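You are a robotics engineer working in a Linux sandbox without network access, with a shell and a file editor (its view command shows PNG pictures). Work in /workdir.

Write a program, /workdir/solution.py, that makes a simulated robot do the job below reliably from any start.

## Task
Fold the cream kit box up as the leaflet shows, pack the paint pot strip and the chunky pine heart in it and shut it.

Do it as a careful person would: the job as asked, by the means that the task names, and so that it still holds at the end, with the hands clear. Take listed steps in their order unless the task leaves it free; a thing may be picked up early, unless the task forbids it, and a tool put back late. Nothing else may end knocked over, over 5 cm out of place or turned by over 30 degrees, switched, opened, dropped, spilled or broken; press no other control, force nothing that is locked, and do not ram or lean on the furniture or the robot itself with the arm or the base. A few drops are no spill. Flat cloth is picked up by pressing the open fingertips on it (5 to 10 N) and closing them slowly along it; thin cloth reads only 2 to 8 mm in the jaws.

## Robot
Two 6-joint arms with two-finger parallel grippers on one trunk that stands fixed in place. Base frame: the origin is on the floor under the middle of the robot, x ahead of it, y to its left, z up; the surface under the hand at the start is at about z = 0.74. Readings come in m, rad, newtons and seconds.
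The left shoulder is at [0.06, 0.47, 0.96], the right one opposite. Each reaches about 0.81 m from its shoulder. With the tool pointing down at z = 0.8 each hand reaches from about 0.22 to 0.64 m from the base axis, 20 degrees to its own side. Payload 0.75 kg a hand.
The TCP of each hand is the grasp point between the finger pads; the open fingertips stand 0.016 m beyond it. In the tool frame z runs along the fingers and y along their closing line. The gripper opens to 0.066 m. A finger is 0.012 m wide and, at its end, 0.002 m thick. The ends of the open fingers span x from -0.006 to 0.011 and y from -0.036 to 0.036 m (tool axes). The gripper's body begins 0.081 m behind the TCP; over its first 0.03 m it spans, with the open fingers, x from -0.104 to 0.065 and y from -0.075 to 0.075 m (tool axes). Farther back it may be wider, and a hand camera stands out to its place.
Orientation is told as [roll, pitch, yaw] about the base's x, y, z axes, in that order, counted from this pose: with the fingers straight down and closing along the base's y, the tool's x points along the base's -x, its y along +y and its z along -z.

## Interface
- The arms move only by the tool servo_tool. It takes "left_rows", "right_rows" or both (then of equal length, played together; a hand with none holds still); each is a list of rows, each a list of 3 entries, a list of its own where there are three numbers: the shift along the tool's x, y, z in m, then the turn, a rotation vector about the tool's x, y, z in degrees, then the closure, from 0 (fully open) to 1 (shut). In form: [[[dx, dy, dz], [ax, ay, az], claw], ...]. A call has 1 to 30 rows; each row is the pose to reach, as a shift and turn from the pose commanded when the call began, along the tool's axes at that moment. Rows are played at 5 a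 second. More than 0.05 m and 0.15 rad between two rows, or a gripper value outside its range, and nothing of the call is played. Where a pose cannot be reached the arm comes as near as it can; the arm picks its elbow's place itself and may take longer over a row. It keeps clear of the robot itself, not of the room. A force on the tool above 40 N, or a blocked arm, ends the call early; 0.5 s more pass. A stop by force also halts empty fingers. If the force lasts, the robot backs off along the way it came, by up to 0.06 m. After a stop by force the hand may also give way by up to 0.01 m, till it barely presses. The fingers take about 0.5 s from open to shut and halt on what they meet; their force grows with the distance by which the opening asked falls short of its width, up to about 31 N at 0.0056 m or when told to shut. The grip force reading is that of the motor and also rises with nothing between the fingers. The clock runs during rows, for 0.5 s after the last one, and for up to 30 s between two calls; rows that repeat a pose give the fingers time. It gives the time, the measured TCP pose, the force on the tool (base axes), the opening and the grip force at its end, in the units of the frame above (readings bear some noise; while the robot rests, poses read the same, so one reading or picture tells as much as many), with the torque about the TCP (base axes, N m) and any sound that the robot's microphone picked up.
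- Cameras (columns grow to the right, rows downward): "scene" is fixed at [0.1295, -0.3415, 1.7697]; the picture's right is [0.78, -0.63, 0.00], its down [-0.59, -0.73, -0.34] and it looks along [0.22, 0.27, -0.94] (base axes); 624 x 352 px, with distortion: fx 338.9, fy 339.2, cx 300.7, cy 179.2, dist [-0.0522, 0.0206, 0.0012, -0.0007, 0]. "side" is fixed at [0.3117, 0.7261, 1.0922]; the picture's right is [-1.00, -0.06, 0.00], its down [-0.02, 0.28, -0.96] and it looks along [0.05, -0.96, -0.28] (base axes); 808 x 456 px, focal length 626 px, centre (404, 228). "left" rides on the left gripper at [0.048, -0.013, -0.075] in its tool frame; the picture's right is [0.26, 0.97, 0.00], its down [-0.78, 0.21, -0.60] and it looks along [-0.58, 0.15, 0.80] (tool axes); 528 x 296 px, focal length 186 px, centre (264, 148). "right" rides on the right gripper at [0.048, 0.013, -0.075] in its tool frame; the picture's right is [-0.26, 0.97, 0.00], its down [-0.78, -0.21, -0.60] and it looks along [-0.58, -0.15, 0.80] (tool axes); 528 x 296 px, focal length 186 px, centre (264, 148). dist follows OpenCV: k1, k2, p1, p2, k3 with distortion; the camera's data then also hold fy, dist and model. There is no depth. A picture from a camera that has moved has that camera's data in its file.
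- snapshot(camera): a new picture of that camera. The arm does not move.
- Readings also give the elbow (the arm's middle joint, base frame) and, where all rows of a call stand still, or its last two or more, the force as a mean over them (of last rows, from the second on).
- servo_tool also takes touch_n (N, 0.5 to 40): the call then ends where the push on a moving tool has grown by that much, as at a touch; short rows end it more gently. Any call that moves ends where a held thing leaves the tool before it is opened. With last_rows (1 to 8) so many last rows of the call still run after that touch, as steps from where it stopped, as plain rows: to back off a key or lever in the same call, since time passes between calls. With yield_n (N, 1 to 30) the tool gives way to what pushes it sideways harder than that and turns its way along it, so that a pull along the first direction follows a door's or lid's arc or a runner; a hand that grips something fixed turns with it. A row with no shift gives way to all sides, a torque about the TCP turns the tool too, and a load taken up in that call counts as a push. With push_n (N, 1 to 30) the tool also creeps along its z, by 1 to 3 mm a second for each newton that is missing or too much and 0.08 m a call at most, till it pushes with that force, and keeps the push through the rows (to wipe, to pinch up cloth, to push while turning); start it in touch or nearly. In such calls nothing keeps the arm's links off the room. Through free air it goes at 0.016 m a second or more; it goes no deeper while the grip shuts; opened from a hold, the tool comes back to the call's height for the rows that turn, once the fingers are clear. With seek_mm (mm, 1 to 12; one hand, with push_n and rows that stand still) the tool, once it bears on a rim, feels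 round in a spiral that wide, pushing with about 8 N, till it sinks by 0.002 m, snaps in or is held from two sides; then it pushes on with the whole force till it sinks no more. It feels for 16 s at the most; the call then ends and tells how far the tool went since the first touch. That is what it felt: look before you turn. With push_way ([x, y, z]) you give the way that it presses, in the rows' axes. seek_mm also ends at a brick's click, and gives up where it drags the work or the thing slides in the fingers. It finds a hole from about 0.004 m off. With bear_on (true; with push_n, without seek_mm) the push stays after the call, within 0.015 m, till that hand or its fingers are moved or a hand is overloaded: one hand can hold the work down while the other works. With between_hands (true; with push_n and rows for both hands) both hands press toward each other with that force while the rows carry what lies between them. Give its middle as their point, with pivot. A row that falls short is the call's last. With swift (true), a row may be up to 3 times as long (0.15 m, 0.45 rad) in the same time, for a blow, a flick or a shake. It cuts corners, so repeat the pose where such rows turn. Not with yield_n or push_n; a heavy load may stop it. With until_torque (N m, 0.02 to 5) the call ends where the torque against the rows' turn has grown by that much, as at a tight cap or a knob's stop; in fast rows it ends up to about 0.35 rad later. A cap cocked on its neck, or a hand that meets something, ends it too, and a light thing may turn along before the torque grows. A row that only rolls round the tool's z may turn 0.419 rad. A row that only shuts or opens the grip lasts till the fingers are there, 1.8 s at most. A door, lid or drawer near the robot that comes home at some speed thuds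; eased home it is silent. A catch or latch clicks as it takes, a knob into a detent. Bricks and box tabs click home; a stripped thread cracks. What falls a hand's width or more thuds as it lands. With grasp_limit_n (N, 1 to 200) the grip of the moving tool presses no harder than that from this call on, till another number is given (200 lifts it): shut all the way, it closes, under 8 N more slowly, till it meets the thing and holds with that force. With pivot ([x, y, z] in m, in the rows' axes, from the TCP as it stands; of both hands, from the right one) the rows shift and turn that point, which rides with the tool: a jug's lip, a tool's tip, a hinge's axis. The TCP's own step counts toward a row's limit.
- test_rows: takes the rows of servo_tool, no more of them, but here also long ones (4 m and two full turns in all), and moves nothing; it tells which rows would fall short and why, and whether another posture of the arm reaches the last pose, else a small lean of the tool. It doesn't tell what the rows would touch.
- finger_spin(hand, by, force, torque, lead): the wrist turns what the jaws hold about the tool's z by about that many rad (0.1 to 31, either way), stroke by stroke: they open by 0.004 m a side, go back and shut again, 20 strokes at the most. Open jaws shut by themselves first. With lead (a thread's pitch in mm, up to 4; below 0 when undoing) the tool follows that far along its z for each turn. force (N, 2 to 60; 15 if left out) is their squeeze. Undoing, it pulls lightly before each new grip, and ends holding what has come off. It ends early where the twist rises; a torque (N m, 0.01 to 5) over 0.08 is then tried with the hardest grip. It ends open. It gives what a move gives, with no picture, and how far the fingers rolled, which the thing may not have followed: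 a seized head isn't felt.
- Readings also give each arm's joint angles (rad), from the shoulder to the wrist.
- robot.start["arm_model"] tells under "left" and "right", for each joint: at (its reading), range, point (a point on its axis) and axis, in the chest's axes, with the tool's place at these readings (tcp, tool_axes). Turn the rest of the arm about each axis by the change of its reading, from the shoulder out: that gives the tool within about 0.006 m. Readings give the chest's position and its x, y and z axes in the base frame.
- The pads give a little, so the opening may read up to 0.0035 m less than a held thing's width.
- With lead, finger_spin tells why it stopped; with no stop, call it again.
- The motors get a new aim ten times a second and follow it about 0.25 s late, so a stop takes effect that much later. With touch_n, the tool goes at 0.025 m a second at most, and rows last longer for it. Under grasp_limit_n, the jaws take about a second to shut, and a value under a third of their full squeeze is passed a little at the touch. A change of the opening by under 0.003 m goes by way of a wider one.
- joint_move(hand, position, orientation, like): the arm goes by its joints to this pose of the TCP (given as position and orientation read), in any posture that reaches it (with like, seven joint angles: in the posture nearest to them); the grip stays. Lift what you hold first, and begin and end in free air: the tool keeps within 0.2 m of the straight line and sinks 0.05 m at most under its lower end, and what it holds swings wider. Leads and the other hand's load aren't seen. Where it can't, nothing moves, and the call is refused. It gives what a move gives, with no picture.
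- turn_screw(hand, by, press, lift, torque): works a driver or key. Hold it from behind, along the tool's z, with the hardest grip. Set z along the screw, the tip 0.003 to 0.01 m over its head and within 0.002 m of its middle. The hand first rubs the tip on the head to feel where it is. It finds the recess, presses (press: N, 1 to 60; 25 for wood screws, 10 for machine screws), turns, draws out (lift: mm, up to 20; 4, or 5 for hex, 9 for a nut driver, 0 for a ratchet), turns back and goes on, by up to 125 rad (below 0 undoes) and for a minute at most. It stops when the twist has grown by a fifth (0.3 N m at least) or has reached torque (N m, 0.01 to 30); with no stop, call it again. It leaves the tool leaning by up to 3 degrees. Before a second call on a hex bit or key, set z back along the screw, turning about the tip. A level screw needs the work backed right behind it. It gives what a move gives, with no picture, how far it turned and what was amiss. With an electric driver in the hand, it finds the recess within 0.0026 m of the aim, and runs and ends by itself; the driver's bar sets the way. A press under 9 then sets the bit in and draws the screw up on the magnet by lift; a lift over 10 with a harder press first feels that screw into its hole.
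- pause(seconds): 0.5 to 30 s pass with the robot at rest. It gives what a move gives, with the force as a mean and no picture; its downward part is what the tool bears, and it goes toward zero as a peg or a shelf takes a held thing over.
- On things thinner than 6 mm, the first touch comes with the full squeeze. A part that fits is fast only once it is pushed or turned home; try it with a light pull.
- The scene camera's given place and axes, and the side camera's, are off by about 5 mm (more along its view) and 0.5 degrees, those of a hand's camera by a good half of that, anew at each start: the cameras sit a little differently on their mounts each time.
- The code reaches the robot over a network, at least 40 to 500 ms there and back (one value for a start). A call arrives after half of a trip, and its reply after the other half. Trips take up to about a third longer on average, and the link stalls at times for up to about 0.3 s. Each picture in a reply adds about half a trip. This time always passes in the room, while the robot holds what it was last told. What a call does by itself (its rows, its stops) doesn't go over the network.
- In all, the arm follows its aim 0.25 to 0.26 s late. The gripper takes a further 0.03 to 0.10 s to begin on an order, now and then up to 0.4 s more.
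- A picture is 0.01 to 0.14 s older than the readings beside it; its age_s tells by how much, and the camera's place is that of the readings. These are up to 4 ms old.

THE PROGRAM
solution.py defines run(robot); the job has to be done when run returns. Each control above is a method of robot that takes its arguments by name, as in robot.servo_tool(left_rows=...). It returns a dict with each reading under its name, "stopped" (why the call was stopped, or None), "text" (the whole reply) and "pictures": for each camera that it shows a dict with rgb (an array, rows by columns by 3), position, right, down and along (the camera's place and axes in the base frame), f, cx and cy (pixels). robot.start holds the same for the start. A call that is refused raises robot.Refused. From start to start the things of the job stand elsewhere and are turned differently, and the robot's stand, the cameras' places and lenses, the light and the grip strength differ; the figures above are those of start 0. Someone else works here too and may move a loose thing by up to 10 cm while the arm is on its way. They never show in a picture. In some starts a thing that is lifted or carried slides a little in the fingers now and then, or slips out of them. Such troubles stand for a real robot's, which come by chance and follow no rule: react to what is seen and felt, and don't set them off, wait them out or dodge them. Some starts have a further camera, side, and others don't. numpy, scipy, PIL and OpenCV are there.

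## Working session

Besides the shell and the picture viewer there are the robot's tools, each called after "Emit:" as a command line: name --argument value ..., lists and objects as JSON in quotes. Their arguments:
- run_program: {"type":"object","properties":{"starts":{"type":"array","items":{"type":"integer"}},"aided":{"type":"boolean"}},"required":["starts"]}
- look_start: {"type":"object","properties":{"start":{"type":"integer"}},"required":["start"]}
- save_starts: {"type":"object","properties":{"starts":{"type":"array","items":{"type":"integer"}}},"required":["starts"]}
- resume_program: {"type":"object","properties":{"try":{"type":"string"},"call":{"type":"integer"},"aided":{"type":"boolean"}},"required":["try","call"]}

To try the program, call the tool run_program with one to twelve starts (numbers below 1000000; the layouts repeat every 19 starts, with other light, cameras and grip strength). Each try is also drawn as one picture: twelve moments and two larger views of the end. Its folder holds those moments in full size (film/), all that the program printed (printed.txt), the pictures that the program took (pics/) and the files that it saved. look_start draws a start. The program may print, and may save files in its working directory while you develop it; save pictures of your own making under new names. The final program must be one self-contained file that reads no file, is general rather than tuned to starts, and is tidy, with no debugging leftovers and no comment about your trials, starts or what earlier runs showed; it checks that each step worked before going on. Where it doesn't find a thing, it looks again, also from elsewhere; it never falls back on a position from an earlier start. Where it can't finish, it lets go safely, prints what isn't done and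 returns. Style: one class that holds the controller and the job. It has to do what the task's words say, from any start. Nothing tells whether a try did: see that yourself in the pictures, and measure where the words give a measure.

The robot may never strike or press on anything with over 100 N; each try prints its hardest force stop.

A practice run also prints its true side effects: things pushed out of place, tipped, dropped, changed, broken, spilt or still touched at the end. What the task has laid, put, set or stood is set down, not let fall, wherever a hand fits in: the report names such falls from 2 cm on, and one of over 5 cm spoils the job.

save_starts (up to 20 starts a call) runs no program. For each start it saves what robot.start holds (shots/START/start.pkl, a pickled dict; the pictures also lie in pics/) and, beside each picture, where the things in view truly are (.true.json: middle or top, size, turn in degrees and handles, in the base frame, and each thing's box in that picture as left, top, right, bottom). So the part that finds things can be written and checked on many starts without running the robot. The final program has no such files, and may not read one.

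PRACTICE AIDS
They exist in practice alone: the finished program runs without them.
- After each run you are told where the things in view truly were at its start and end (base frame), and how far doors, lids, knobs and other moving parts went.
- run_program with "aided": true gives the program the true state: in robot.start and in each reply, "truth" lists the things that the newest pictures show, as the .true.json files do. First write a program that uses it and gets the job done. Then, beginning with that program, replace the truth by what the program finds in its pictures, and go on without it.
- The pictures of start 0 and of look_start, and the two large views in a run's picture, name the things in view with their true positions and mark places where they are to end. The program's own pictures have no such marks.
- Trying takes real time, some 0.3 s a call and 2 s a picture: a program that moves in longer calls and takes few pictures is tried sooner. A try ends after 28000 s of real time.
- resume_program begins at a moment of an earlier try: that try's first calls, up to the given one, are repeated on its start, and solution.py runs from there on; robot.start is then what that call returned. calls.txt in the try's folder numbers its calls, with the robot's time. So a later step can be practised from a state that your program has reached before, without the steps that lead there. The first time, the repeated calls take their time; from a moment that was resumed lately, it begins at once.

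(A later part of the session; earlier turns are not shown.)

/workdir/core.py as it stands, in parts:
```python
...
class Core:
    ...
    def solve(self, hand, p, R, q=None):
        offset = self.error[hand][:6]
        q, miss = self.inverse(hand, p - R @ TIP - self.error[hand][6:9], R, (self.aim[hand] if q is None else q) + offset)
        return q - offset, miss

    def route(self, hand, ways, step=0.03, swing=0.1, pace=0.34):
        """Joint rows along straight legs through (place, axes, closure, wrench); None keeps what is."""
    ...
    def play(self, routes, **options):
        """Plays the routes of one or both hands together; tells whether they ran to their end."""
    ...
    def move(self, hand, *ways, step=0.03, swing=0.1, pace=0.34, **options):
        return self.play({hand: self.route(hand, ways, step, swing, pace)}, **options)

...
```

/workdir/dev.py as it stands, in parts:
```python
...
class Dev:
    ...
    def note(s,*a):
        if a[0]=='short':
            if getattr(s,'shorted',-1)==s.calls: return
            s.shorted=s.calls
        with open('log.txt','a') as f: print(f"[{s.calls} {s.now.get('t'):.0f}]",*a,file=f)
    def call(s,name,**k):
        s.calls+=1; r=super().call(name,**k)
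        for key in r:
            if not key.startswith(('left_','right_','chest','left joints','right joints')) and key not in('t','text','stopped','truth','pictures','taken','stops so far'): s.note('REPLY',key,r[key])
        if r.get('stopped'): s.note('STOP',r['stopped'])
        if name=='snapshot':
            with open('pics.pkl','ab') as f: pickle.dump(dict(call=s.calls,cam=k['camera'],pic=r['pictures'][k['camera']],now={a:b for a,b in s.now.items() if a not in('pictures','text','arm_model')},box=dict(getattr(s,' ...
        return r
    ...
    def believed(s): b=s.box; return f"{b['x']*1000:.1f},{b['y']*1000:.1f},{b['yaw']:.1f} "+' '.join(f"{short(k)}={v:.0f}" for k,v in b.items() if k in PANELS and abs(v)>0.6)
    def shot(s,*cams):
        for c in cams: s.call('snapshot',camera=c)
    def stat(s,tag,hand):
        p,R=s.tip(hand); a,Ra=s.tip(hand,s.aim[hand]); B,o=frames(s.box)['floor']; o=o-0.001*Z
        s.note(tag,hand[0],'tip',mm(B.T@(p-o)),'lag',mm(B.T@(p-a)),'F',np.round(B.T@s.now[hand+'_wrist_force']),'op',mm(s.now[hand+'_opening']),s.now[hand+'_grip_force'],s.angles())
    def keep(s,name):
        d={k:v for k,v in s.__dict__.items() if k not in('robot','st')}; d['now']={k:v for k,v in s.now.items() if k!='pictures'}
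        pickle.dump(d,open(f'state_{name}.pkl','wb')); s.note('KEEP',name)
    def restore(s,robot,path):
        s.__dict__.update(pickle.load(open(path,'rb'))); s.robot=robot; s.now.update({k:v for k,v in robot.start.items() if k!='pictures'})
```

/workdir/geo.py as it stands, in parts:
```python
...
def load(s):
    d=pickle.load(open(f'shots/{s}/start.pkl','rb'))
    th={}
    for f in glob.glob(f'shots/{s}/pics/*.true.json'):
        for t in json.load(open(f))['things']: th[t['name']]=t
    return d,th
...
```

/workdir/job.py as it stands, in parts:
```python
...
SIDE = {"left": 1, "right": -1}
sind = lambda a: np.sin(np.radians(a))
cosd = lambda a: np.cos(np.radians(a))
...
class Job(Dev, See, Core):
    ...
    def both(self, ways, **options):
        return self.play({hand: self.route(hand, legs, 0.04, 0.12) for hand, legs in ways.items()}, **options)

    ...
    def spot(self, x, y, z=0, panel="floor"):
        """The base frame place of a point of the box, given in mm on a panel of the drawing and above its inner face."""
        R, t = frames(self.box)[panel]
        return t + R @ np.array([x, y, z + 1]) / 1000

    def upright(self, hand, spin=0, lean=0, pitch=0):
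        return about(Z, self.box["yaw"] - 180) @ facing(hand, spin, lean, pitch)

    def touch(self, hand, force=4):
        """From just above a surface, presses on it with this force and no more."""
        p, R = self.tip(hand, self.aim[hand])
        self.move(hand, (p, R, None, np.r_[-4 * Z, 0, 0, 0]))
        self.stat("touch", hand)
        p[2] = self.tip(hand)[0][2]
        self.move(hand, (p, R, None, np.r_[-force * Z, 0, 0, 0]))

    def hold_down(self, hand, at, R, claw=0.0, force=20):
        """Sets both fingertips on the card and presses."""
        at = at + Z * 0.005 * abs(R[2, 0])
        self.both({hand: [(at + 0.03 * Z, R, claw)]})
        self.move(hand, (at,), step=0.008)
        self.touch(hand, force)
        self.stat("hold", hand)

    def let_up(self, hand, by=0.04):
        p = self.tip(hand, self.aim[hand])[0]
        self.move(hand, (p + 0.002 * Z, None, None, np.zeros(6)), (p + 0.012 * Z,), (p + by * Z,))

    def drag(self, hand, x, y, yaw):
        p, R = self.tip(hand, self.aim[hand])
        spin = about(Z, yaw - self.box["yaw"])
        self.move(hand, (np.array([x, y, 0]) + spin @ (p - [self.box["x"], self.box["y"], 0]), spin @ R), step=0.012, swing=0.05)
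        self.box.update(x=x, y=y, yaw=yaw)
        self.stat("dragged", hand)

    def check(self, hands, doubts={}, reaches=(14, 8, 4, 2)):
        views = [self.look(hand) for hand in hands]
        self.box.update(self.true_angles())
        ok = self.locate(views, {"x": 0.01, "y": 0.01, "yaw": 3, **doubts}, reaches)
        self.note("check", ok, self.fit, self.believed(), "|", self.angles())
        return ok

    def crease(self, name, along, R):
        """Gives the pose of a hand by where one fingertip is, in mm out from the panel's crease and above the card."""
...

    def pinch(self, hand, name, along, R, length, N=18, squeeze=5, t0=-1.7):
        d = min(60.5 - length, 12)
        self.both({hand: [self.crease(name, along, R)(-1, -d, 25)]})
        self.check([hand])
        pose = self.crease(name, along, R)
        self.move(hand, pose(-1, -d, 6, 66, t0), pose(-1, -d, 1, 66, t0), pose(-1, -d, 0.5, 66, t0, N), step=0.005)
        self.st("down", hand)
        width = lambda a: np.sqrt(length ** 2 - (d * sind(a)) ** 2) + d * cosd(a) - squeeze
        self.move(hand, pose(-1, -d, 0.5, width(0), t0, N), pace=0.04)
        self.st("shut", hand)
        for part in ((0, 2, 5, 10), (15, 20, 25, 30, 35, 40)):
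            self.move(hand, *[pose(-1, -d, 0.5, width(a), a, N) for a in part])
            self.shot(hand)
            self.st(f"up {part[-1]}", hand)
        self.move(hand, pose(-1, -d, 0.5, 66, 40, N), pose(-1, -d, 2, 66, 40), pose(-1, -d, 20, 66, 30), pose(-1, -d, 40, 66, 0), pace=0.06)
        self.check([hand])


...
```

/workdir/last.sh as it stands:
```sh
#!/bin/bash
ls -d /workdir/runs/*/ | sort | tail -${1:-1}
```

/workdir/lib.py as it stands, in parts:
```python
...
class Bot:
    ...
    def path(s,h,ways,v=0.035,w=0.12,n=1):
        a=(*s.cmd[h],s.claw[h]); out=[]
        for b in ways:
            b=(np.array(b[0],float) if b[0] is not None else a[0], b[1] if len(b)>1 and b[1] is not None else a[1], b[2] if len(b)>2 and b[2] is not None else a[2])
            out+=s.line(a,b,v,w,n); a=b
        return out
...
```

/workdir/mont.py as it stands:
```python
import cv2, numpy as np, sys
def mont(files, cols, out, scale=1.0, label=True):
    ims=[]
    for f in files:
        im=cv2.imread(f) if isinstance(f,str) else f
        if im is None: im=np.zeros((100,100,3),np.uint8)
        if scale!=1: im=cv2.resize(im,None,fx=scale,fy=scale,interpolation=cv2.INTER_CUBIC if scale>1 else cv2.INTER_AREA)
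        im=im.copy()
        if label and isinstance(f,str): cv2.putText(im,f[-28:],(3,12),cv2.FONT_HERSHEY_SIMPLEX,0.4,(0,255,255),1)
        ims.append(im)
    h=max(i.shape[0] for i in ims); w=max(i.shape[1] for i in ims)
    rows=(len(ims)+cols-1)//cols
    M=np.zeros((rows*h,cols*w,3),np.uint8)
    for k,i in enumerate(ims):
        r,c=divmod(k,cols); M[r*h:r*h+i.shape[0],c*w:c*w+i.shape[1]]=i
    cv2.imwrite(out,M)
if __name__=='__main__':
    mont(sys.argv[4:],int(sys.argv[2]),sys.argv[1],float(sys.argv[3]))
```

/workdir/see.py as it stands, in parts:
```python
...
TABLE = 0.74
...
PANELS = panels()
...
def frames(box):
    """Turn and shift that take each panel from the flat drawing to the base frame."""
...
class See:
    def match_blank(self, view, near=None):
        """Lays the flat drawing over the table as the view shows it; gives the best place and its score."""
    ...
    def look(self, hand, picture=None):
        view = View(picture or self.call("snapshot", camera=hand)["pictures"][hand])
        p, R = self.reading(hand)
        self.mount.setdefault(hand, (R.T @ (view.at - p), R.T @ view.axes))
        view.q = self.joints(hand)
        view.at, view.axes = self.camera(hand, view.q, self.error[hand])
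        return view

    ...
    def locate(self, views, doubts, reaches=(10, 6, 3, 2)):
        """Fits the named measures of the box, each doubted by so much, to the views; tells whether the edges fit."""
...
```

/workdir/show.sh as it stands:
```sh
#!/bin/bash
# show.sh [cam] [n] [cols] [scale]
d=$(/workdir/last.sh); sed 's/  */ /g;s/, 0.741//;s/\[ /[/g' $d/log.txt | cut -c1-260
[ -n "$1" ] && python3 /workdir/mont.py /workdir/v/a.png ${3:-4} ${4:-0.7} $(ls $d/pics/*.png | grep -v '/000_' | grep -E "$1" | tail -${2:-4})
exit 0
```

Emit:
resume_program --try "runs/022_start10" --call 51 --aided true

```text
start 10: the program ran to its end; ended at 200 s after 68 calls; force stops 1, the hardest at 40 N; side effects: none; picture: runs/025_start10/film.png
truly, at the start (base frame, m): cream kit box middle [0.382, -0.011, 0.741], turned -172.0 degrees; paint pot strip middle [0.355, 0.302, 0.752], turned -99.0 degrees; cream kit box inside top [0.382, -0.012, 0.742], turned -172.0 degrees; chunky pine heart middle [0.459, 0.251, 0.75], turned 147.0 degrees; cream kit box right side middle [0.28, -0.025, 0.741], turned to -0.0 degrees (shut 90.0, open 0.0); cream kit box back wall middle [0.396, -0.117, 0.741], turned to -0.0 degrees (shut 90.0, open 0.0); cream kit box right back ear middle [0.295, -0.13, 0.741], turned to 0.0 degrees (shut 90.0, open 0.0); cream kit box front wall middle [0.367, 0.095, 0.741], turned to -0.0 degrees (shut 90.0, open 0.0); cream kit box inner wall middle [0.359, 0.152, 0.741], turned to -0.0 degrees (shut 90.0, open 0.0); cream kit box right front ear middle [0.266, 0.081, 0.741], turned to -0.0 degrees (shut 90.0, open 0.0); cream kit box left side middle [0.484, 0.003, 0.741], turned to -0.0 degrees (shut 90.0, open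 0.0); cream kit box wall top middle [0.363, 0.124, 0.741], turned to -0.0 degrees (shut 90.0, open 0.0); cream kit box left back ear middle [0.498, -0.102, 0.741], turned to 0.0 degrees (shut 90.0, open 0.0); cream kit box left front ear middle [0.469, 0.109, 0.741], turned to -0.0 degrees (shut 90.0, open 0.0); cream kit box lid middle [0.41, -0.218, 0.741], turned to 0.0 degrees (shut 90.0, open 0.0); blue sock middle [0.549, 0.345, 0.744], its own corners (two of the hem, then the upper outer ends) [[0.408, 0.382, 0.745], [0.541, 0.279, 0.745], [0.701, 0.352, 0.746], [0.674, 0.402, 0.747]], the middle of its top edge [0.521, 0.35, 0.741], 100% lying open
truly, at the end (base frame, m): cream kit box middle [0.353, -0.138, 0.741], turned -179.0 degrees; paint pot strip middle [0.355, 0.302, 0.752], turned -99.0 degrees; cream kit box inside top [0.353, -0.14, 0.743], turned -179.0 degrees; chunky pine heart middle [0.459, 0.251, 0.75], turned 147.0 degrees; cream kit box inner wall middle [0.351, 0.027, 0.741], turned to 0.8 degrees (shut 90.0, open 0.0); cream kit box wall top middle [0.351, -0.002, 0.741], turned to -0.7 degrees (shut 90.0, open 0.0); cream kit box right front ear middle [0.251, -0.033, 0.749], turned to -0.0 degrees (shut 90.0, open 0.0); cream kit box front wall middle [0.352, -0.031, 0.741], turned to -0.1 degrees (shut 90.0, open 0.0); cream kit box left front ear middle [0.454, -0.03, 0.742], turned to 0.1 degrees (shut 90.0, open 0.0); cream kit box right side middle [0.252, -0.14, 0.749], turned to 18.0 degrees (shut 90.0, open 0.0); cream kit box right lid wing middle [0.264, -0.353, 0.742], turned to 0.7 degrees (shut 90.0, open 0.0); cream kit box lid middle [0.356, -0.348, 0.741], turned to 0.0 degrees (shut 90.0, open 0.0); cream kit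 box left side middle [0.456, -0.137, 0.741], turned to 0.3 degrees (shut 90.0, open 0.0); cream kit box right back ear middle [0.254, -0.246, 0.749], turned to 0.1 degrees (shut 90.0, open 0.0); cream kit box lid flap middle [0.358, -0.446, 0.741], turned to 0.2 degrees (shut 90.0, open 0.0); cream kit box back wall middle [0.355, -0.245, 0.741], turned to 0.0 degrees (shut 90.0, open 0.0)
truly, parts that move: cream kit box right side turns from 90 (shut) to 0 (open) degrees: -0 at the start, -0 to 18.4 on the way, 18 at the end; cream kit box back wall turns from 90 (shut) to 0 (open) degrees: -0 at the start, -0.3 to 0.2 on the way, 0 at the end; cream kit box right back ear turns from 90 (shut) to 0 (open) degrees: 0 at the start, 0 to 0.3 on the way, 0.1 at the end; cream kit box front wall turns from 90 (shut) to 0 (open) degrees: -0 at the start, -0.1 to 0.2 on the way, -0.1 at the end; cream kit box inner wall turns from 90 (shut) to 0 (open) degrees: -0 at the start, -0 to 0.9 on the way, 0.8 at the end; cream kit box right front ear turns from 90 (shut) to 0 (open) degrees: -0 at the start, -0 to -0 on the way, -0 at the end; cream kit box left side turns from 90 (shut) to 0 (open) degrees: -0 at the start, -0 to 0.8 on the way, 0.3 at the end; cream kit box wall top turns from 90 (shut) to 0 (open) degrees: -0 at the start, -0.7 to -0 on the way, -0.7 at the end
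```

```bash
cd /workdir && ./show.sh 'right|left' 6 3 0.9
```

```text
[52 89] KEEP b
[54 92] check True (137, 141, 0.11) 359.1,-99.7,183.8 | box=354,-97,184
[55 95] REPLY right hand out of reach, approached as far as the arm can row 8 (row 8: the arm would meet the robot's body; short by 0.01 m and 0.017 rad)
[56 96] down in [-7.1 0.6] out [58.9 -1.1] tilt -1.5 F [1. 0.] 66.0 0.1 box=355,-97,184
[57 98] shut in [-5.9 0.4] out [52.2 -1.2] tilt -1.6 F [2. 28.] 58.1 9.3 box=353,-97,184
[59 99] up 10 in [-5.8 0.6] out [51. 11.] tilt 10.3 F [7. 29.] 57.8 6.9 Rs=14 box=353,-97,184
[60 103] REPLY stopped in row 7 (right hand) the held thing left the tool; the commanded pose is now the measured one
[60 103] STOP stopped in row 7 (right hand): the held thing left the tool; the commanded pose is now the measured one
[61 103] up 40 in [-3. 1.7] out [36.2 35.9] tilt 41.2 F [1. 6.] 52.0 0.1 Rs=18 box=354,-97,184
[63 107] check True (137, 139, 0.16) 361.7,-97.7,183.8 Rs=18 | Rs=18 box=357,-95,184
[65 110] check True (154, 159, 0.11) 361.3,-96.9,183.6 Rs=18 | Rs=18 box=357,-95,184
[66 113] down in [-7.1 -0.5] out [58.6 -2.1] tilt -1.4 F [0. 18.] 65.8 0.0 Rs=18 box=357,-95,184
[67 114] shut in [-5.1 -0.3] out [51.7 -1.4] tilt -1.1 F [8. 8.] 56.8 5.3 Rs=18 Ls=1 box=355,-95,183
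[69 116] up 10 in [-5.5 0.1] out [48.2 9.6] tilt 10.1 F [5. 9.] 54.5 0.1 Rs=18 box=355,-95,183
[69 116] short right [0.454 -0.121 0.758] 0.0452 [51. 38. 100. -58. 32. 178.]
[70 119] REPLY right hand out of reach, approached as far as the arm can row 6 (row 6: joint 6 at its end (1 is at the shoulder); short by 0.003 m and 0.122 rad)
[72 120] up 40 in [-7.3 1.3] out [38.6 29.9] tilt 31.5 F [0. 3.] 54.7 0.1 Rs=18 box=353,-96,183
[72 120] short right [0.455 -0.12 0.759] 0.0103 [51. 38. 99. -55. 32. 178.]
[73 122] REPLY right hand out of reach, approached as far as the arm can row 1 (row 1: joint 6 at its end (1 is at the shoulder); short by 0.008 m and 0.017 rad)
[75 123] check True (88, 89, 0.08) 357.9,-99.1,183.7 Rs=18 | Rs=18 box=353,-97,183
[75 123] KEEP c
[77 125] check True (72, 80, 0.12) 354.7,-114.0,181.6 Rs=18 | Rs=18 box=348,-110,182
[78 128] down in [-14.8 -0.9] out [51. -3.] tilt -1.9 F [1. 27.] 65.9 0.0 Rs=18 box=348,-110,182
[79 131] shut in [-12. -0.6] out [41.5 -1.9] tilt -1.3 F [6. 10.] 53.5 4.5 Rs=18 Lw=2 box=347,-110,181
[81 133] up 10 in [-12.4 -0.5] out [38.1 8.4] tilt 10.1 F [5. 10.] 51.3 0.1 Rs=18 box=347,-110,181
[81 133] short right [0.443 -0.337 0.755] 0.1205 [25. 23. 131. -100. 13. 178.]
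[83 138] up 40 in [-8.6 3.2] out [-2.1 8.3] tilt 6.1 F [-3. 15.] 47.7 0.1 Rs=18 box=348,-133,181
[83 138] short right [0.438 -0.339 0.757] 0.0179 [28. 24. 137. -137. 26. 178.]
[86 146] check False (25, 80, 0.08) 354.7,-114.0,181.6 Rs=18 | Rs=18 box=352,-146,181
[88 148] check False (25, 80, 0.08) 354.7,-114.0,181.6 Rs=18 | Rs=18 box=352,-146,181
[89 151] REPLY right hand out of reach, approached as far as the arm can row 8 (row 8: the arm would meet the robot's body; short by 0.004 m and 0.017 rad)
[90 152] down in [-8.3 -0.3] out [55.8 -1.9] tilt -1.5 F [2. 7.] 64.2 0.0 Rs=18 box=352,-146,181
[91 155] shut in [-8. -0.5] out [46. -1.6] tilt -1.2 F [8. 30.] 54.0 5.0 Rs=18 box=352,-146,181
[93 156] up 10 in [-8.1 -0.1] out [42. 9.4] tilt 10.7 F [9. 31.] 51.0 0.0 Rs=18 box=352,-146,181
[95 159] up 40 in [-7.6 0.9] out [27. 30.9] tilt 41.0 F [5. 29.] 45.8 0.0 Rs=18 Rw=1 box=352,-145,181
[97 164] check False (25, 80, 0.08) 354.7,-114.0,181.6 Rs=18 Rw=1 | Rs=18 Rw=1 box=353,-145,181
[99 168] check False (25, 80, 0.08) 354.7,-114.0,181.6 Rs=18 Rw=1 | Rs=18 Rw=1 box=353,-145,181
[100 170] down in [-10.6 1.3] out [55.2 -0.6] tilt -1.6 F [-0. 38.] 65.8 0.1 Rs=18 Rw=1 box=353,-145,181
[101 171] REPLY stopped in row 1 (right hand) the force on the tool passed its limit at 40 N (the readings are from after the stop); the commanded pose is now the measured one
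[101 171] STOP stopped in row 1 (right hand): the force on the tool passed its limit at 40 N (the readings are from after the stop); the commanded pose is now the measured one
[101 171] shut in [-11. 1.5] out [54.9 -0.4] tilt -1.6 F [0. 11.] 65.9 0.1 Rs=18 Rw=1 box=353,-145,181
[103 174] up 10 in [-3.7 -0.3] out [44.8 8.7] tilt 10.5 F [6. 25.] 49.3 0.0 Rs=18 Rw=1 box=353,-140,181
[105 177] up 40 in [-3.5 0.9] out [30.1 30.3] tilt 41.2 F [5. 18.] 44.7 0.0 Rs=18 Rw=1 box=353,-140,181
[107 182] check False (25, 80, 0.08) 354.7,-114.0,181.6 Rs=18 Rw=1 | Rs=18 Rw=1 box=353,-138,181
[110 187] check False (34, 94, 0.14) 354.7,-114.0,181.6 Rs=18 Rw=1 | Rs=18 Rw=1 box=353,-138,181
[111 190] down in [-5.4 -0.9] out [60. -2.7] tilt -1.6 F [2. 32.] 65.4 0.0 Rs=18 inner=1 Rw=1 box=353,-138,181
[112 192] shut in [-5.4 -0.8] out [49.3 -1.8] tilt -1.1 F [9. 26.] 54.7 0.0 Rs=18 ridge=-1 inner=1 Rw=1 box=353,-138,181
[114 194] up 10 in [-5.1 -0.5] out [48.1 9.3] tilt 10.5 F [9. 26.] 54.1 0.1 Rs=18 ridge=-1 inner=1 Rw=1 box=353,-138,181
[114 194] short left [0.307 0.041 0.756] 0.0069 [65. 69. 33. -14. 108. 66.]
[116 197] up 40 in [-21.1 104.4] out [26.8 130.4] tilt 28.5 F [3. 1.] 54.5 0.1 Rs=18 ridge=-1 inner=1 Rw=1 box=353,-138,181
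[116 197] short left [0.311 0.028 0.861] 0.0192 [66. 69. 12. -18. 126. 64.]
[117 199] REPLY left hand out of reach, approached as far as the arm can row 1 (row 1: joint 2, 5 at its end (1 is at the shoulder); short by 0.016 m and 0.035 rad)
[119 200] check False (34, 94, 0.14) 354.7,-114.0,181.6 Rs=18 ridge=-1 inner=1 Rw=1 | Rs=18 ridge=-1 inner=1 Rw=1 box=353,-138,181
```

```bash
cd /workdir
python3 - <<'E'
s=open('job.py').read()
a=s.index("    def pinch"); b=s.index("\n\nPOSES")
s=s[:a]+'''    def posture(self, hand, p, R):
        """The arm's joints for a pose, with the wrist in its usual posture."""
        shoulder = self.arm[hand]["point"][0]
        waist = SIDE[hand] * -np.arctan2(p[1] - shoulder[1], p[0] - shoulder[0])
        found = [self.solve(hand, p, R, np.array([waist, 0.4, 1.7, 0, 0.9, roll])) for roll in (-2, 0, 2)]
        return min(found, key=lambda f: 1000 * f[1] + abs(f[0][3]))

    def strain(self, hand, ways):
        """How hard the arm finds these poses, one after the other."""
        q, miss = self.posture(hand, *ways[0][:2])
        cost = 1000 * miss + 0.1 * abs(q[5])
        for way in ways[1:]:
            last, (q, miss) = q, self.solve(hand, *way[:2], q)
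            cost += 1000 * miss + 0.1 * abs(q - last).max() + 10 * max(abs(q[5]) - 2.9, 0)
        return cost

    def travel(self, hand, way, height=0.09):
        """The rows that take a hand up, across by its joints and down to a pose."""
        p, R = self.tip(hand, self.aim[hand])
        rows = self.route(hand, [(np.r_[p[:2], max(p[2], TABLE + height)], R, None, np.zeros(6))], 0.04)
        over = np.r_[way[0][:2], max(way[0][2], TABLE + height)]
        start, end = rows[-1][0], self.posture(hand, over, way[1])[0]
        n = int(max(np.linalg.norm(over - p) / 0.04, abs(end - start).max() / 0.13, 2)) + 1
        for t in np.arange(1, n + 1) / n:
            q = start + (end - start) * t
            at, facing = self.tip(hand, q)
            if at[2] < TABLE + height:
                q = self.solve(hand, np.r_[at[:2], TABLE + height], facing, q)[0]
            rows.append((q, self.claw[hand] + (way[2] - self.claw[hand]) * t, np.zeros(6)))
        n = int((over[2] - way[0][2]) / 0.025) + 1
        for t in np.arange(1, n + 1) / n:
            rows.append((self.solve(hand, over + (way[0] - over) * t, way[1], rows[-1][0])[0], way[2], np.zeros(6)))
        return rows

    def go(self, **ways):
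        return self.play({hand: self.travel(hand, way) for hand, way in ways.items()})

    def shift(self, hand, x, y, yaw=180):
        for _ in range(3):
            if np.hypot(x - self.box["x"], y - self.box["y"]) < 0.006 and abs(yaw - self.box["yaw"]) < 2:
                break
            self.hold_down(hand, self.spot(0, 30), self.upright(hand, 0), force=8)
            self.drag(hand, x, y, yaw)
            self.let_up(hand, 0.08)
            view = self.look(hand)
            self.box.update(self.match_blank(view, self.box)[0])
            self.locate([view], dict(x=.01, y=.01, yaw=3))
            self.note("shifted", self.believed(), self.fit)

    def pinch(self, hand, name, along, length, N=20, squeeze=7, t0=-2.2, creep=0.5):
        d = min(61.5 - length, 18)
        spin = 90 if PANELS[name]["way"][0] else 0
        spin = min((spin, spin - 180, spin + 180), key=lambda spin: self.strain(
            hand, [self.crease(name, along, self.upright(hand, spin))(-1, -d, 0, 60, a) for a in range(0, 41, 10)]))
        self.go(**{hand: self.crease(name, along, self.upright(hand, spin))(-1, -d, 25)})
        assert self.check([hand])
        pose = self.crease(name, along, self.upright(hand, spin))
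        self.move(hand, pose(-1, -d, 6, 66, t0), pose(-1, -d, 1, 66, t0), pose(-1, -d, 0, 66, t0, N), step=0.005)
        self.st(f"{name} {spin} down", hand)
        width = lambda a: np.sqrt(length ** 2 - (d * sind(a)) ** 2) + d * cosd(a) - squeeze
        self.move(hand, pose(-1, -d, 0, width(0), t0, N), pose(-1, -d, 0, width(0), t0, N),
                  *[pose(-1, -d, 0, width(a) - creep * k, a, N) for k, a in enumerate(range(0, 41, 8))], pace=0.07, swing=0.145)
        self.st("up", hand)
        self.move(hand, pose(-1, -d, 0, 66, 40, N), pose(-1, -d, 2, 66, 40), pose(-1, -d, 20, 66, 30), pose(-1, -d, 40, 66, 0), pace=0.1, swing=0.14)
        assert self.check([hand])
'''+s[b:]
s=s.replace("self.both({hand: [(at + 0.03 * Z, R, claw)]})","self.go(**{hand: (at + 0.03 * Z, R, claw)})").replace('''        self.stat("touch", hand)\n''','')
open('job.py','w').write(s)
s=open('dev.py').read()
s=s.replace("s.note('REPLY',key,r[key])","s.note('REPLY',key[:24],str(r[key])[:90])").replace("        if r.get('stopped'): s.note('STOP',r['stopped'])\n","")
open('dev.py','w').write(s)
E
cat > solution.py <<'E'
import sys; sys.path.insert(0,'/workdir')
from job import *
def run(robot):
    j=Job.__new__(Job); j.restore(robot,'/workdir/runs/025_start10/state_b.pkl')
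    j.shift('right',0.38,-0.145)
    j.keep('c')
    j.pinch('right','left side',30,52.8)
    j.pinch('right','right side',30,52.8)
    j.pinch('right','right wing',15,45.3)
    j.pinch('right','left wing',15,45.3)
    j.pinch('right','flap',0,43.8)
    j.pinch('right','inner',0,52.1)
    j.keep('d')
E
```

```text
(no output)
```

Emit:
resume_program --try "runs/025_start10" --call 52 --aided true

```text
start 10: the program ran to its end; ended at 216 s after 57 calls; force stops 2, the hardest at 43 N; side effects: none; picture: runs/026_start10/film.png
truly, at the start (base frame, m): cream kit box middle [0.382, -0.011, 0.741], turned -172.0 degrees; paint pot strip middle [0.355, 0.302, 0.752], turned -99.0 degrees; cream kit box inside top [0.382, -0.012, 0.742], turned -172.0 degrees; chunky pine heart middle [0.459, 0.251, 0.75], turned 147.0 degrees; cream kit box right side middle [0.28, -0.025, 0.741], turned to -0.0 degrees (shut 90.0, open 0.0); cream kit box back wall middle [0.396, -0.117, 0.741], turned to -0.0 degrees (shut 90.0, open 0.0); cream kit box right back ear middle [0.295, -0.13, 0.741], turned to 0.0 degrees (shut 90.0, open 0.0); cream kit box front wall middle [0.367, 0.095, 0.741], turned to -0.0 degrees (shut 90.0, open 0.0); cream kit box inner wall middle [0.359, 0.152, 0.741], turned to -0.0 degrees (shut 90.0, open 0.0); cream kit box right front ear middle [0.266, 0.081, 0.741], turned to -0.0 degrees (shut 90.0, open 0.0); cream kit box left side middle [0.484, 0.003, 0.741], turned to -0.0 degrees (shut 90.0, open 0.0); cream kit box wall top middle [0.363, 0.124, 0.741], turned to -0.0 degrees (shut 90.0, open 0.0); cream kit box left back ear middle [0.498, -0.102, 0.741], turned to 0.0 degrees (shut 90.0, open 0.0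); cream kit box left front ear middle [0.469, 0.109, 0.741], turned to -0.0 degrees (shut 90.0, open 0.0); cream kit box lid middle [0.41, -0.218, 0.741], turned to 0.0 degrees (shut 90.0, open 0.0); blue sock middle [0.549, 0.345, 0.744], its own corners (two of the hem, then the upper outer ends) [[0.408, 0.382, 0.745], [0.541, 0.279, 0.745], [0.701, 0.352, 0.746], [0.674, 0.402, 0.747]], the middle of its top edge [0.521, 0.35, 0.741], 100% lying open
truly, at the end (base frame, m): cream kit box middle [0.366, -0.146, 0.741], turned -179.0 degrees; paint pot strip middle [0.355, 0.302, 0.752], turned -99.0 degrees; cream kit box inside top [0.366, -0.147, 0.743], turned -179.0 degrees; chunky pine heart middle [0.459, 0.251, 0.75], turned 147.0 degrees; cream kit box inner wall middle [0.363, 0.019, 0.741], turned to -0.6 degrees (shut 90.0, open 0.0); cream kit box wall top middle [0.363, -0.01, 0.741], turned to 0.8 degrees (shut 90.0, open 0.0); cream kit box front wall middle [0.364, -0.039, 0.741], turned to -0.1 degrees (shut 90.0, open 0.0); cream kit box left front ear middle [0.466, -0.037, 0.744], turned to -0.0 degrees (shut 90.0, open 0.0); cream kit box right front ear middle [0.262, -0.04, 0.744], turned to 0.0 degrees (shut 90.0, open 0.0); cream kit box left side middle [0.468, -0.144, 0.744], turned to 6.8 degrees (shut 90.0, open 0.0); cream kit box right side middle [0.263, -0.147, 0.744], turned to 6.4 degrees (shut 90.0, open 0.0); cream kit box back wall middle [0.367, -0.253, 0.741], turned to 0.0 degrees (shut 90.0, open 0.0); cream kit box left back ear middle [0.47, -0.25, 0.744], turned to 0.1 degrees (shut 90.0, open 0.0); cream kit box right back ear middle [0.265, -0.254, 0.744], turned to 0.2 degrees (shut 90.0, open 0.0); kit box leaflet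 middle [0.683, -0.065, 0.873], turned -97.0 degrees; blue sock middle [0.549, 0.345, 0.744], its own corners (two of the hem, then the upper outer ends) [[0.408, 0.382, 0.745], [0.541, 0.279, 0.745], [0.701, 0.352, 0.746], [0.674, 0.402, 0.747]], the middle of its top edge [0.521, 0.35, 0.741], 100% lying open
truly, parts that move: cream kit box right side turns from 90 (shut) to 0 (open) degrees: -0 at the start, -0 to 6.4 on the way, 6.4 at the end; cream kit box back wall turns from 90 (shut) to 0 (open) degrees: -0 at the start, -0.3 to 0.2 on the way, 0 at the end; cream kit box right back ear turns from 90 (shut) to 0 (open) degrees: 0 at the start, 0 to 0.3 on the way, 0.2 at the end; cream kit box front wall turns from 90 (shut) to 0 (open) degrees: -0 at the start, -0.1 to 0.3 on the way, -0.1 at the end; cream kit box inner wall turns from 90 (shut) to 0 (open) degrees: -0 at the start, -0.6 to -0 on the way, -0.6 at the end; cream kit box right front ear turns from 90 (shut) to 0 (open) degrees: -0 at the start, -0 to 0.1 on the way, 0 at the end; cream kit box left side turns from 90 (shut) to 0 (open) degrees: -0 at the start, -0 to 6.8 on the way, 6.8 at the end; cream kit box wall top turns from 90 (shut) to 0 (open) degrees: -0 at the start, -0 to 0.8 on the way, 0.8 at the end
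```

```bash
cd /workdir && ./show.sh
```

```text
[56 96] hold r tip [1.1 29.3 2.3] lag [1.1 -0.7 0. ] F [-1. -0. 17.] op 65.6 0.0 box=355,-96,184
[57 98] dragged r tip [6.9 23.4 1.8] lag [6.9 -6.6 -0.5] F [0. -6. 4.] op 65.9 0.1 box=366,-130,182
[59 99] shifted 374.7,-133.0,181.8 (88, 90, 0.07)
[63 106] hold r tip [1.8 30.9 2.2] lag [1.8 0.9 0. ] F [3. 3. 18.] op 66.0 0.1 box=368,-132,182
[64 107] dragged r tip [5.9 24.2 2. ] lag [5.9 -5.8 -0.1] F [-2. -6. 6.] op 65.8 0.1 box=368,-136,181
[66 109] shifted 376.1,-139.1,181.3 (91, 93, 0.06)
[70 115] hold r tip [1.6 30.8 2.2] lag [1.6 0.8 0. ] F [2. 2. 18.] op 65.8 0.1 box=369,-137,181
[71 116] dragged r tip [4.5 25.1 2.1] lag [4.5 -4.9 -0.1] F [-4. -7. 9.] op 65.7 0.0 box=369,-137,181
[73 118] shifted 376.0,-139.7,181.2 (93, 94, 0.07)
[73 118] KEEP c
[75 123] check True (103, 110, 0.18) 374.8,-136.0,181.3 | box=369,-138,181
[76 126] left side 270 down in [-7.5 -0.7] out [58.1 -2.9] tilt -2.0 F [-1. 34.] 65.6 0.1 box=369,-138,181
[77 130] up in [-7.6 1.4] out [28.8 32. ] tilt 40.1 F [5. 16.] 47.6 0.1 Ls=7 box=365,-139,180
[79 134] check True (104, 107, 0.18) 370.7,-137.2,180.4 Ls=7 | Ls=7 box=365,-139,180
[81 137] check True (126, 128, 0.13) 370.5,-136.7,180.3 Ls=7 | Ls=7 box=365,-139,180
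[82 141] REPLY stopped in row 9 (right the force on the tool passed its limit at 43 N (the readings are from after the stop); the
[82 141] right side 270 down in [-7.4 0.5] out [58.6 -1.7] tilt -1.9 F [1. 5.] 66.0 0.1 Ls=7 box=365,-139,180
[83 149] up in [-4.6 1.3] out [32.7 33.5] tilt 40.9 F [8. 24.] 49.3 0.0 Rs=6 Ls=7 box=363,-138,180
[85 153] check True (128, 133, 0.12) 370.6,-135.6,180.4 Rs=6 Ls=7 | Rs=6 Ls=7 box=365,-137,180
[87 156] check True (145, 145, 0.13) 370.8,-137.9,180.4 Rs=6 Ls=7 | Rs=6 Ls=7 box=365,-137,180
[88 159] right wing -90 down in [-15.2 0. ] out [50.7 -2.3] tilt -2.0 F [-2. 37.] 66.0 0.0 Rs=6 Ls=7 box=365,-137,180
[89 166] REPLY stopped in row 9 (right the force on the tool passed its limit at 41 N (the readings are from after the stop); the
[89 166] up in [-11.9 -0.1] out [42.9 13.4] tilt 13.8 F [-0. 5.] 56.5 0.1 Rs=6 Ls=7 Rw=4 box=366,-136,181
[91 170] check True (234, 229, 0.16) 373.0,-136.3,181.1 Rs=6 Ls=7 Rw=4 | Rs=6 Ls=7 Rw=4 box=367,-135,181
[93 174] check True (162, 164, 0.16) 372.3,-136.8,181.2 Rs=6 Ls=7 Rw=4 | Rs=6 Ls=7 Rw=4 box=367,-135,181
[94 177] left wing 270 down in [-17.4 -0.5] out [48.4 -2.9] tilt -2.1 F [-2. 22.] 65.8 0.1 Rs=6 Ls=7 Rw=4 box=367,-135,181
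[95 181] up in [-18.9 0.6] out [15.4 29.4] tilt 40.0 F [-3. 24.] 44.8 0.1 Rs=6 Ls=7 Rw=4 Lw=1 box=364,-135,180
[97 185] check True (189, 194, 0.12) 370.1,-136.6,180.1 Rs=6 Ls=7 Lw=1 Rw=4 | Rs=6 Ls=7 Rw=4 Lw=1 box=365,-135,180
[99 190] check True (58, 58, 0.06) 370.4,-137.9,180.2 Rs=6 Ls=7 Lw=1 Rw=4 | Rs=6 Ls=7 Rw=4 Lw=1 box=365,-135,180
[100 193] flap 0 down in [-17.3 -0.1] out [47.9 -2.7] tilt -2.3 F [-1. 23.] 65.3 0.1 Rs=6 Ls=7 Rw=4 Lw=1 box=365,-135,180
[101 196] up in [-9.8 0.8] out [23.5 29.2] tilt 40.4 F [4. 21.] 43.8 0.0 Rs=6 Ls=7 Rw=4 Lw=1 box=366,-139,180
[103 200] check True (59, 59, 0.08) 371.9,-139.8,180.0 Rs=6 Ls=7 Lw=1 Rw=4 | Rs=6 Ls=7 Rw=4 Lw=1 box=366,-137,180
[105 205] check True (76, 88, 0.27) 373.8,-138.6,179.8 Rs=6 Ls=7 Lw=1 Rw=4 | Rs=6 Ls=7 box=366,-137,180
[106 208] inner 0 down in [-10. 0.7] out [55.2 -1.7] tilt -2.1 F [-8. 24.] 65.3 0.1 Rs=6 Ls=7 box=366,-137,180
[107 212] up in [-9.2 1.4] out [27.2 31.5] tilt 39.6 F [6. 12.] 47.2 0.0 Rs=6 Ls=7 ridge=1 box=366,-144,181
[109 215] check True (64, 76, 0.3) 373.2,-147.0,181.0 Rs=6 Ls=7 ridge=1 Lw=1 Rw=4 | Rs=6 Ls=7 ridge=1 box=366,-146,181
[109 215] KEEP d
```

```bash
cd /workdir && cat > solution.py <<'E'
import sys; sys.path.insert(0,'/workdir')
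from job import *
def run(robot):
    j=Job.__new__(Job); j.restore(robot,'/workdir/runs/026_start10/state_c.pkl')
    h='right'; name='left side'; L=52.8; d=9; N=16
    for squeeze,angles in ((4,(6,6,6,6)),(7,(6,6,6,6)),(5,(5,10,15,20,25,30,35))):
        R=j.upright(h,-90)
        j.go(right=j.crease(name,30,R)(-1,-d,25)); assert j.check([h])
        pose=j.crease(name,30,j.upright(h,-90))
        j.move(h,pose(-1,-d,6,66,-1.8),pose(-1,-d,1,66,-1.8),pose(-1,-d,0,66,-1.8,N),step=0.005); j.st('down',h)
        width=lambda a:np.sqrt(L**2-(d*sind(a))**2)+d*cosd(a)-squeeze
        j.move(h,pose(-1,-d,0,width(0),-1.8,N),pace=0.07); j.st('shut',h)
        for a in angles:
            j.move(h,pose(-1,-d,0,width(a),a,N),swing=0.145); j.shot(h); j.st(a,h)
            if j.now['right_grip_force']<0.5: break
        j.move(h,pose(-1,-d,0,66,a,N),pose(-1,-d,2,66,a),pose(-1,-d,20,66,0),pace=0.1)
    j.shot(h); j.st('end',h)
E
```

```text
(no output)
```

Emit:
resume_program --try "runs/026_start10" --call 73 --aided true

```text
start 10: the program ran to its end; ended at 169 s after 44 calls; force stops 0; side effects: none; picture: runs/027_start10/film.png
truly, at the start (base frame, m): cream kit box middle [0.382, -0.011, 0.741], turned -172.0 degrees; paint pot strip middle [0.355, 0.302, 0.752], turned -99.0 degrees; cream kit box inside top [0.382, -0.012, 0.742], turned -172.0 degrees; chunky pine heart middle [0.459, 0.251, 0.75], turned 147.0 degrees; cream kit box right side middle [0.28, -0.025, 0.741], turned to -0.0 degrees (shut 90.0, open 0.0); cream kit box back wall middle [0.396, -0.117, 0.741], turned to -0.0 degrees (shut 90.0, open 0.0); cream kit box right back ear middle [0.295, -0.13, 0.741], turned to 0.0 degrees (shut 90.0, open 0.0); cream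 kit box front wall middle [0.367, 0.095, 0.741], turned to -0.0 degrees (shut 90.0, open 0.0); cream kit box inner wall middle [0.359, 0.152, 0.741], turned to -0.0 degrees (shut 90.0, open 0.0); cream kit box right front ear middle [0.266, 0.081, 0.741], turned to -0.0 degrees (shut 90.0, open 0.0); cream kit box left side middle [0.484, 0.003, 0.741], turned to -0.0 degrees (shut 90.0, open 0.0); cream kit box wall top middle [0.363, 0.124, 0.741], turned to -0.0 degrees (shut 90.0, open 0.0); cream kit box left back ear middle [0.498, -0.102, 0.741], turned to 0.0 degrees (shut 90.0, open 0.0); cream kit box left front ear middle [0.469, 0.109, 0.741], turned to -0.0 degrees (shut 90.0, open 0.0); cream kit box lid middle [0.41, -0.218, 0.741], turned to 0.0 degrees (shut 90.0, open 0.0); blue sock middle [0.549, 0.345, 0.744], its own corners (two of the hem, then the upper outer ends) [[0.408, 0.382, 0.745], [0.541, 0.279, 0.745], [0.701, 0.352, 0.746], [0.674, 0.402, 0.747]], the middle of its top edge [0.521, 0.35, 0.741], 100% lying open
truly, at the end (base frame, m): cream kit box middle [0.363, -0.139, 0.741], turned -179.0 degrees; paint pot strip middle [0.355, 0.302, 0.752], turned -99.0 degrees; cream kit box inside top [0.363, -0.14, 0.742], turned -179.0 degrees; chunky pine heart middle [0.459, 0.251, 0.75], turned 147.0 degrees; cream kit box left side middle [0.465, -0.138, 0.746], turned to 10.0 degrees (shut 90.0, open 0.0); cream kit box left back ear middle [0.466, -0.244, 0.746], turned to 0.7 degrees (shut 90.0, open 0.0); cream kit box left front ear middle [0.464, -0.031, 0.746], turned to 0.1 degrees (shut 90.0, open 0.0); cream kit box back wall middle [0.364, -0.246, 0.741], turned to 0.1 degrees (shut 90.0, open 0.0); cream kit box front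 wall middle [0.362, -0.032, 0.741], turned to 0.5 degrees (shut 90.0, open 0.0); cream kit box left lid wing middle [0.458, -0.351, 0.741], turned to 0.2 degrees (shut 90.0, open 0.0); cream kit box wall top middle [0.361, -0.003, 0.742], turned to -0.0 degrees (shut 90.0, open 0.0); cream kit box right side middle [0.26, -0.14, 0.741], turned to 0.3 degrees (shut 90.0, open 0.0); cream kit box lid middle [0.365, -0.348, 0.741], turned to -0.2 degrees (shut 90.0, open 0.0); cream kit box inner wall middle [0.361, 0.026, 0.742], turned to -0.0 degrees (shut 90.0, open 0.0); cream kit box right back ear middle [0.262, -0.247, 0.741], turned to 0.2 degrees (shut 90.0, open 0.0); kit box leaflet middle [0.683, -0.065, 0.873], turned -97.0 degrees
truly, parts that move: cream kit box right side turns from 90 (shut) to 0 (open) degrees: -0 at the start, -0 to 0.4 on the way, 0.3 at the end; cream kit box back wall turns from 90 (shut) to 0 (open) degrees: -0 at the start, -0 to 0.2 on the way, 0.1 at the end; cream kit box right back ear turns from 90 (shut) to 0 (open) degrees: 0 at the start, 0 to 0.3 on the way, 0.2 at the end; cream kit box front wall turns from 90 (shut) to 0 (open) degrees: -0 at the start, -0 to 0.5 on the way, 0.5 at the end; cream kit box inner wall turns from 90 (shut) to 0 (open) degrees: -0 at the start, -0 to -0 on the way, -0 at the end; cream kit box right front ear turns from 90 (shut) to 0 (open) degrees: -0 at the start, -0 to 0.1 on the way, 0.1 at the end; cream kit box left side turns from 90 (shut) to 0 (open) degrees: -0 at the start, -0 to 31.6 on the way, 10 at the end; cream kit box wall top turns from 90 (shut) to 0 (open) degrees: -0 at the start, -0 to -0 on the way, -0 at the end
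```

```bash
cd /workdir && ./show.sh
```

```text
[75 123] check True (105, 111, 0.18) 375.0,-135.4,181.3 | box=369,-138,181
[76 126] down in [-8.6 -0.7] out [57.1 -2.9] tilt -1.9 F [1. 30.] 65.7 0.1 box=369,-138,181
[77 127] shut in [-8.1 -0.5] out [52.5 -2.4] tilt -1.8 F [6. 15.] 60.6 9.3 box=370,-138,181
[79 128] 6 in [-7.9 -0.1] out [52.2 6.1] tilt 5.9 F [5. 14.] 60.4 8.0 Ls=10 box=370,-138,181
[81 130] 6 in [-7.9 -0.1] out [52.1 6.3] tilt 6.1 F [6. 14.] 60.4 7.8 Ls=10 box=370,-138,181
[83 131] 6 in [-8. -0.1] out [52. 6.3] tilt 6.1 F [6. 14.] 60.4 8.1 Ls=10 box=370,-138,181
[85 132] 6 in [-8. -0.1] out [52. 6.3] tilt 6.1 F [5. 15.] 60.4 8.4 Ls=10 box=370,-138,181
[88 138] check True (103, 109, 0.15) 375.1,-134.0,181.2 | box=369,-138,181
[89 141] down in [-11. -0.6] out [54.5 -2.9] tilt -2.0 F [-1. 26.] 65.5 0.1 box=369,-138,181
[90 142] shut in [-6.8 -0.6] out [50.4 -2.1] tilt -1.6 F [8. 12.] 57.2 6.2 Ls=1 box=368,-138,181
[92 143] 6 in [-7.6 -0.2] out [48.7 5.7] tilt 6.0 F [7. 12.] 56.6 5.1 Ls=10 box=367,-138,181
[94 145] 6 in [-7.7 -0.2] out [48.6 6. ] tilt 6.3 F [6. 13.] 56.6 5.4 Ls=10 box=367,-138,181
[96 146] 6 in [-7.8 -0.2] out [48.4 6. ] tilt 6.3 F [6. 12.] 56.6 4.6 Ls=10 box=367,-138,181
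[98 148] 6 in [-8. -0.2] out [48.4 6. ] tilt 6.3 F [7. 13.] 56.7 5.4 Ls=10 box=366,-138,181
[101 153] check True (94, 106, 0.15) 370.9,-136.3,180.7 | box=365,-138,181
[102 156] down in [-11. -0.4] out [54.8 -2.7] tilt -2.0 F [-5. 25.] 65.8 0.0 box=365,-138,181
[103 157] shut in [-7.6 -0.4] out [51. -1.9] tilt -1.5 F [7. 11.] 58.6 7.4 Ls=2 Lb=1 box=364,-138,181
[105 158] 5 in [-7.6 -0.4] out [50.6 4.7] tilt 5.0 F [5. 13.] 58.5 6.4 Ls=9 Lb=1 box=364,-138,181
[107 160] 10 in [-7.3 -0.1] out [49.7 10.1] tilt 10.1 F [7. 13.] 57.9 5.7 Ls=15 Lb=1 box=364,-138,181
[109 161] 15 in [-7.8 -0. ] out [48.3 14.8] tilt 14.8 F [5. 12.] 58.0 5.0 Ls=20 Lb=1 box=364,-138,181
[111 162] 20 in [-7.8 0.3] out [46.4 19.9] tilt 19.9 F [5. 13.] 57.6 3.7 Ls=26 Lb=1 box=364,-138,181
[113 164] 25 in [-7.9 0.5] out [43.9 24.7] tilt 25.0 F [6. 13.] 57.1 1.0 Ls=32 Lb=1 box=364,-138,181
[115 166] 30 in [-7.7 0.9] out [39.6 28. ] tilt 29.8 F [2. 14.] 54.5 0.1 Ls=10 Lb=1 box=364,-139,181
[117 169] end in [-8.8 19.2] out [57.2 19.1] tilt -0.1 F [-5. 2.] 66.0 0.2 Ls=10 Lb=1 box=363,-139,181
```

```bash
cd /workdir
python3 - <<'E'
s=open('job.py').read()
a=s.index("        pose = self.crease(name, along, self.upright(hand, spin))\n"); b=s.index("\n\nPOSES")
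s=s[:a]+'''        pose = self.crease(name, along, self.upright(hand, spin))
        self.move(hand, pose(-1, -d, 6, 66, t0), pose(-1, -d, 1, 66, t0), pose(-1, -d, 0, 66, t0, 5), step=0.005)
        self.st(f"{name} {spin} down", hand)
        off = self.tip(hand)[0] - self.tip(hand, self.aim[hand])[0]
        u, z = -d + 1000 * off @ frames(self.box)["floor"][0] @ PANELS[name]["way"], 1000 * off[2]
        d = -u
        width = lambda a: np.sqrt(length ** 2 - (d * sind(a)) ** 2) + d * cosd(a) - 2
        self.move(hand, pose(-1, u, z, 66, t0, N), pose(-1, u, z, width(0), t0, N), pace=0.07)
        self.st("near", hand)
        self.play({hand: [(self.aim[hand], 1, self.load[hand])]}, grasp_limit_n=limit)
        self.st("shut", hand)
        firm = lambda way: (*way[:2], 1, way[3])
        self.move(hand, *[firm(pose(-1, u, z + 2.5 * sind(a), width(a), a, N)) for a in range(0, 41, 8)], swing=0.145)
        self.st("up", hand)
        self.claw[hand] = 1 - self.now[hand + "_opening"] / GAP
        self.move(hand, pose(-1, u, z + 1.6, 66, 40, N), pose(-1, u, 4, 66, 40), pose(-1, u, 20, 66, 30), pose(-1, u, 40, 66, 0), pace=0.1, swing=0.14, grasp_limit_n=200)
        assert self.check([hand])
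'''+s[b:]
s=s.replace("N=20, squeeze=7, t0=-2.2, creep=0.5","N=18, limit=5, t0=-1.2")
open('job.py','w').write(s)
E
cat > solution.py <<'E'
import sys; sys.path.insert(0,'/workdir')
from job import *
def run(robot):
    j=Job.__new__(Job); j.restore(robot,'/workdir/runs/026_start10/state_c.pkl')
    j.pinch('right','left side',30,52.8)
    j.pinch('right','right side',30,52.8)
    j.keep('d')
    j.pinch('right','right wing',15,45.3)
    j.pinch('right','left wing',15,45.3)
    j.pinch('right','flap',0,43.8)
    j.pinch('right','inner',0,52.1)
    j.keep('e')
E
```

```text
(no output)
```

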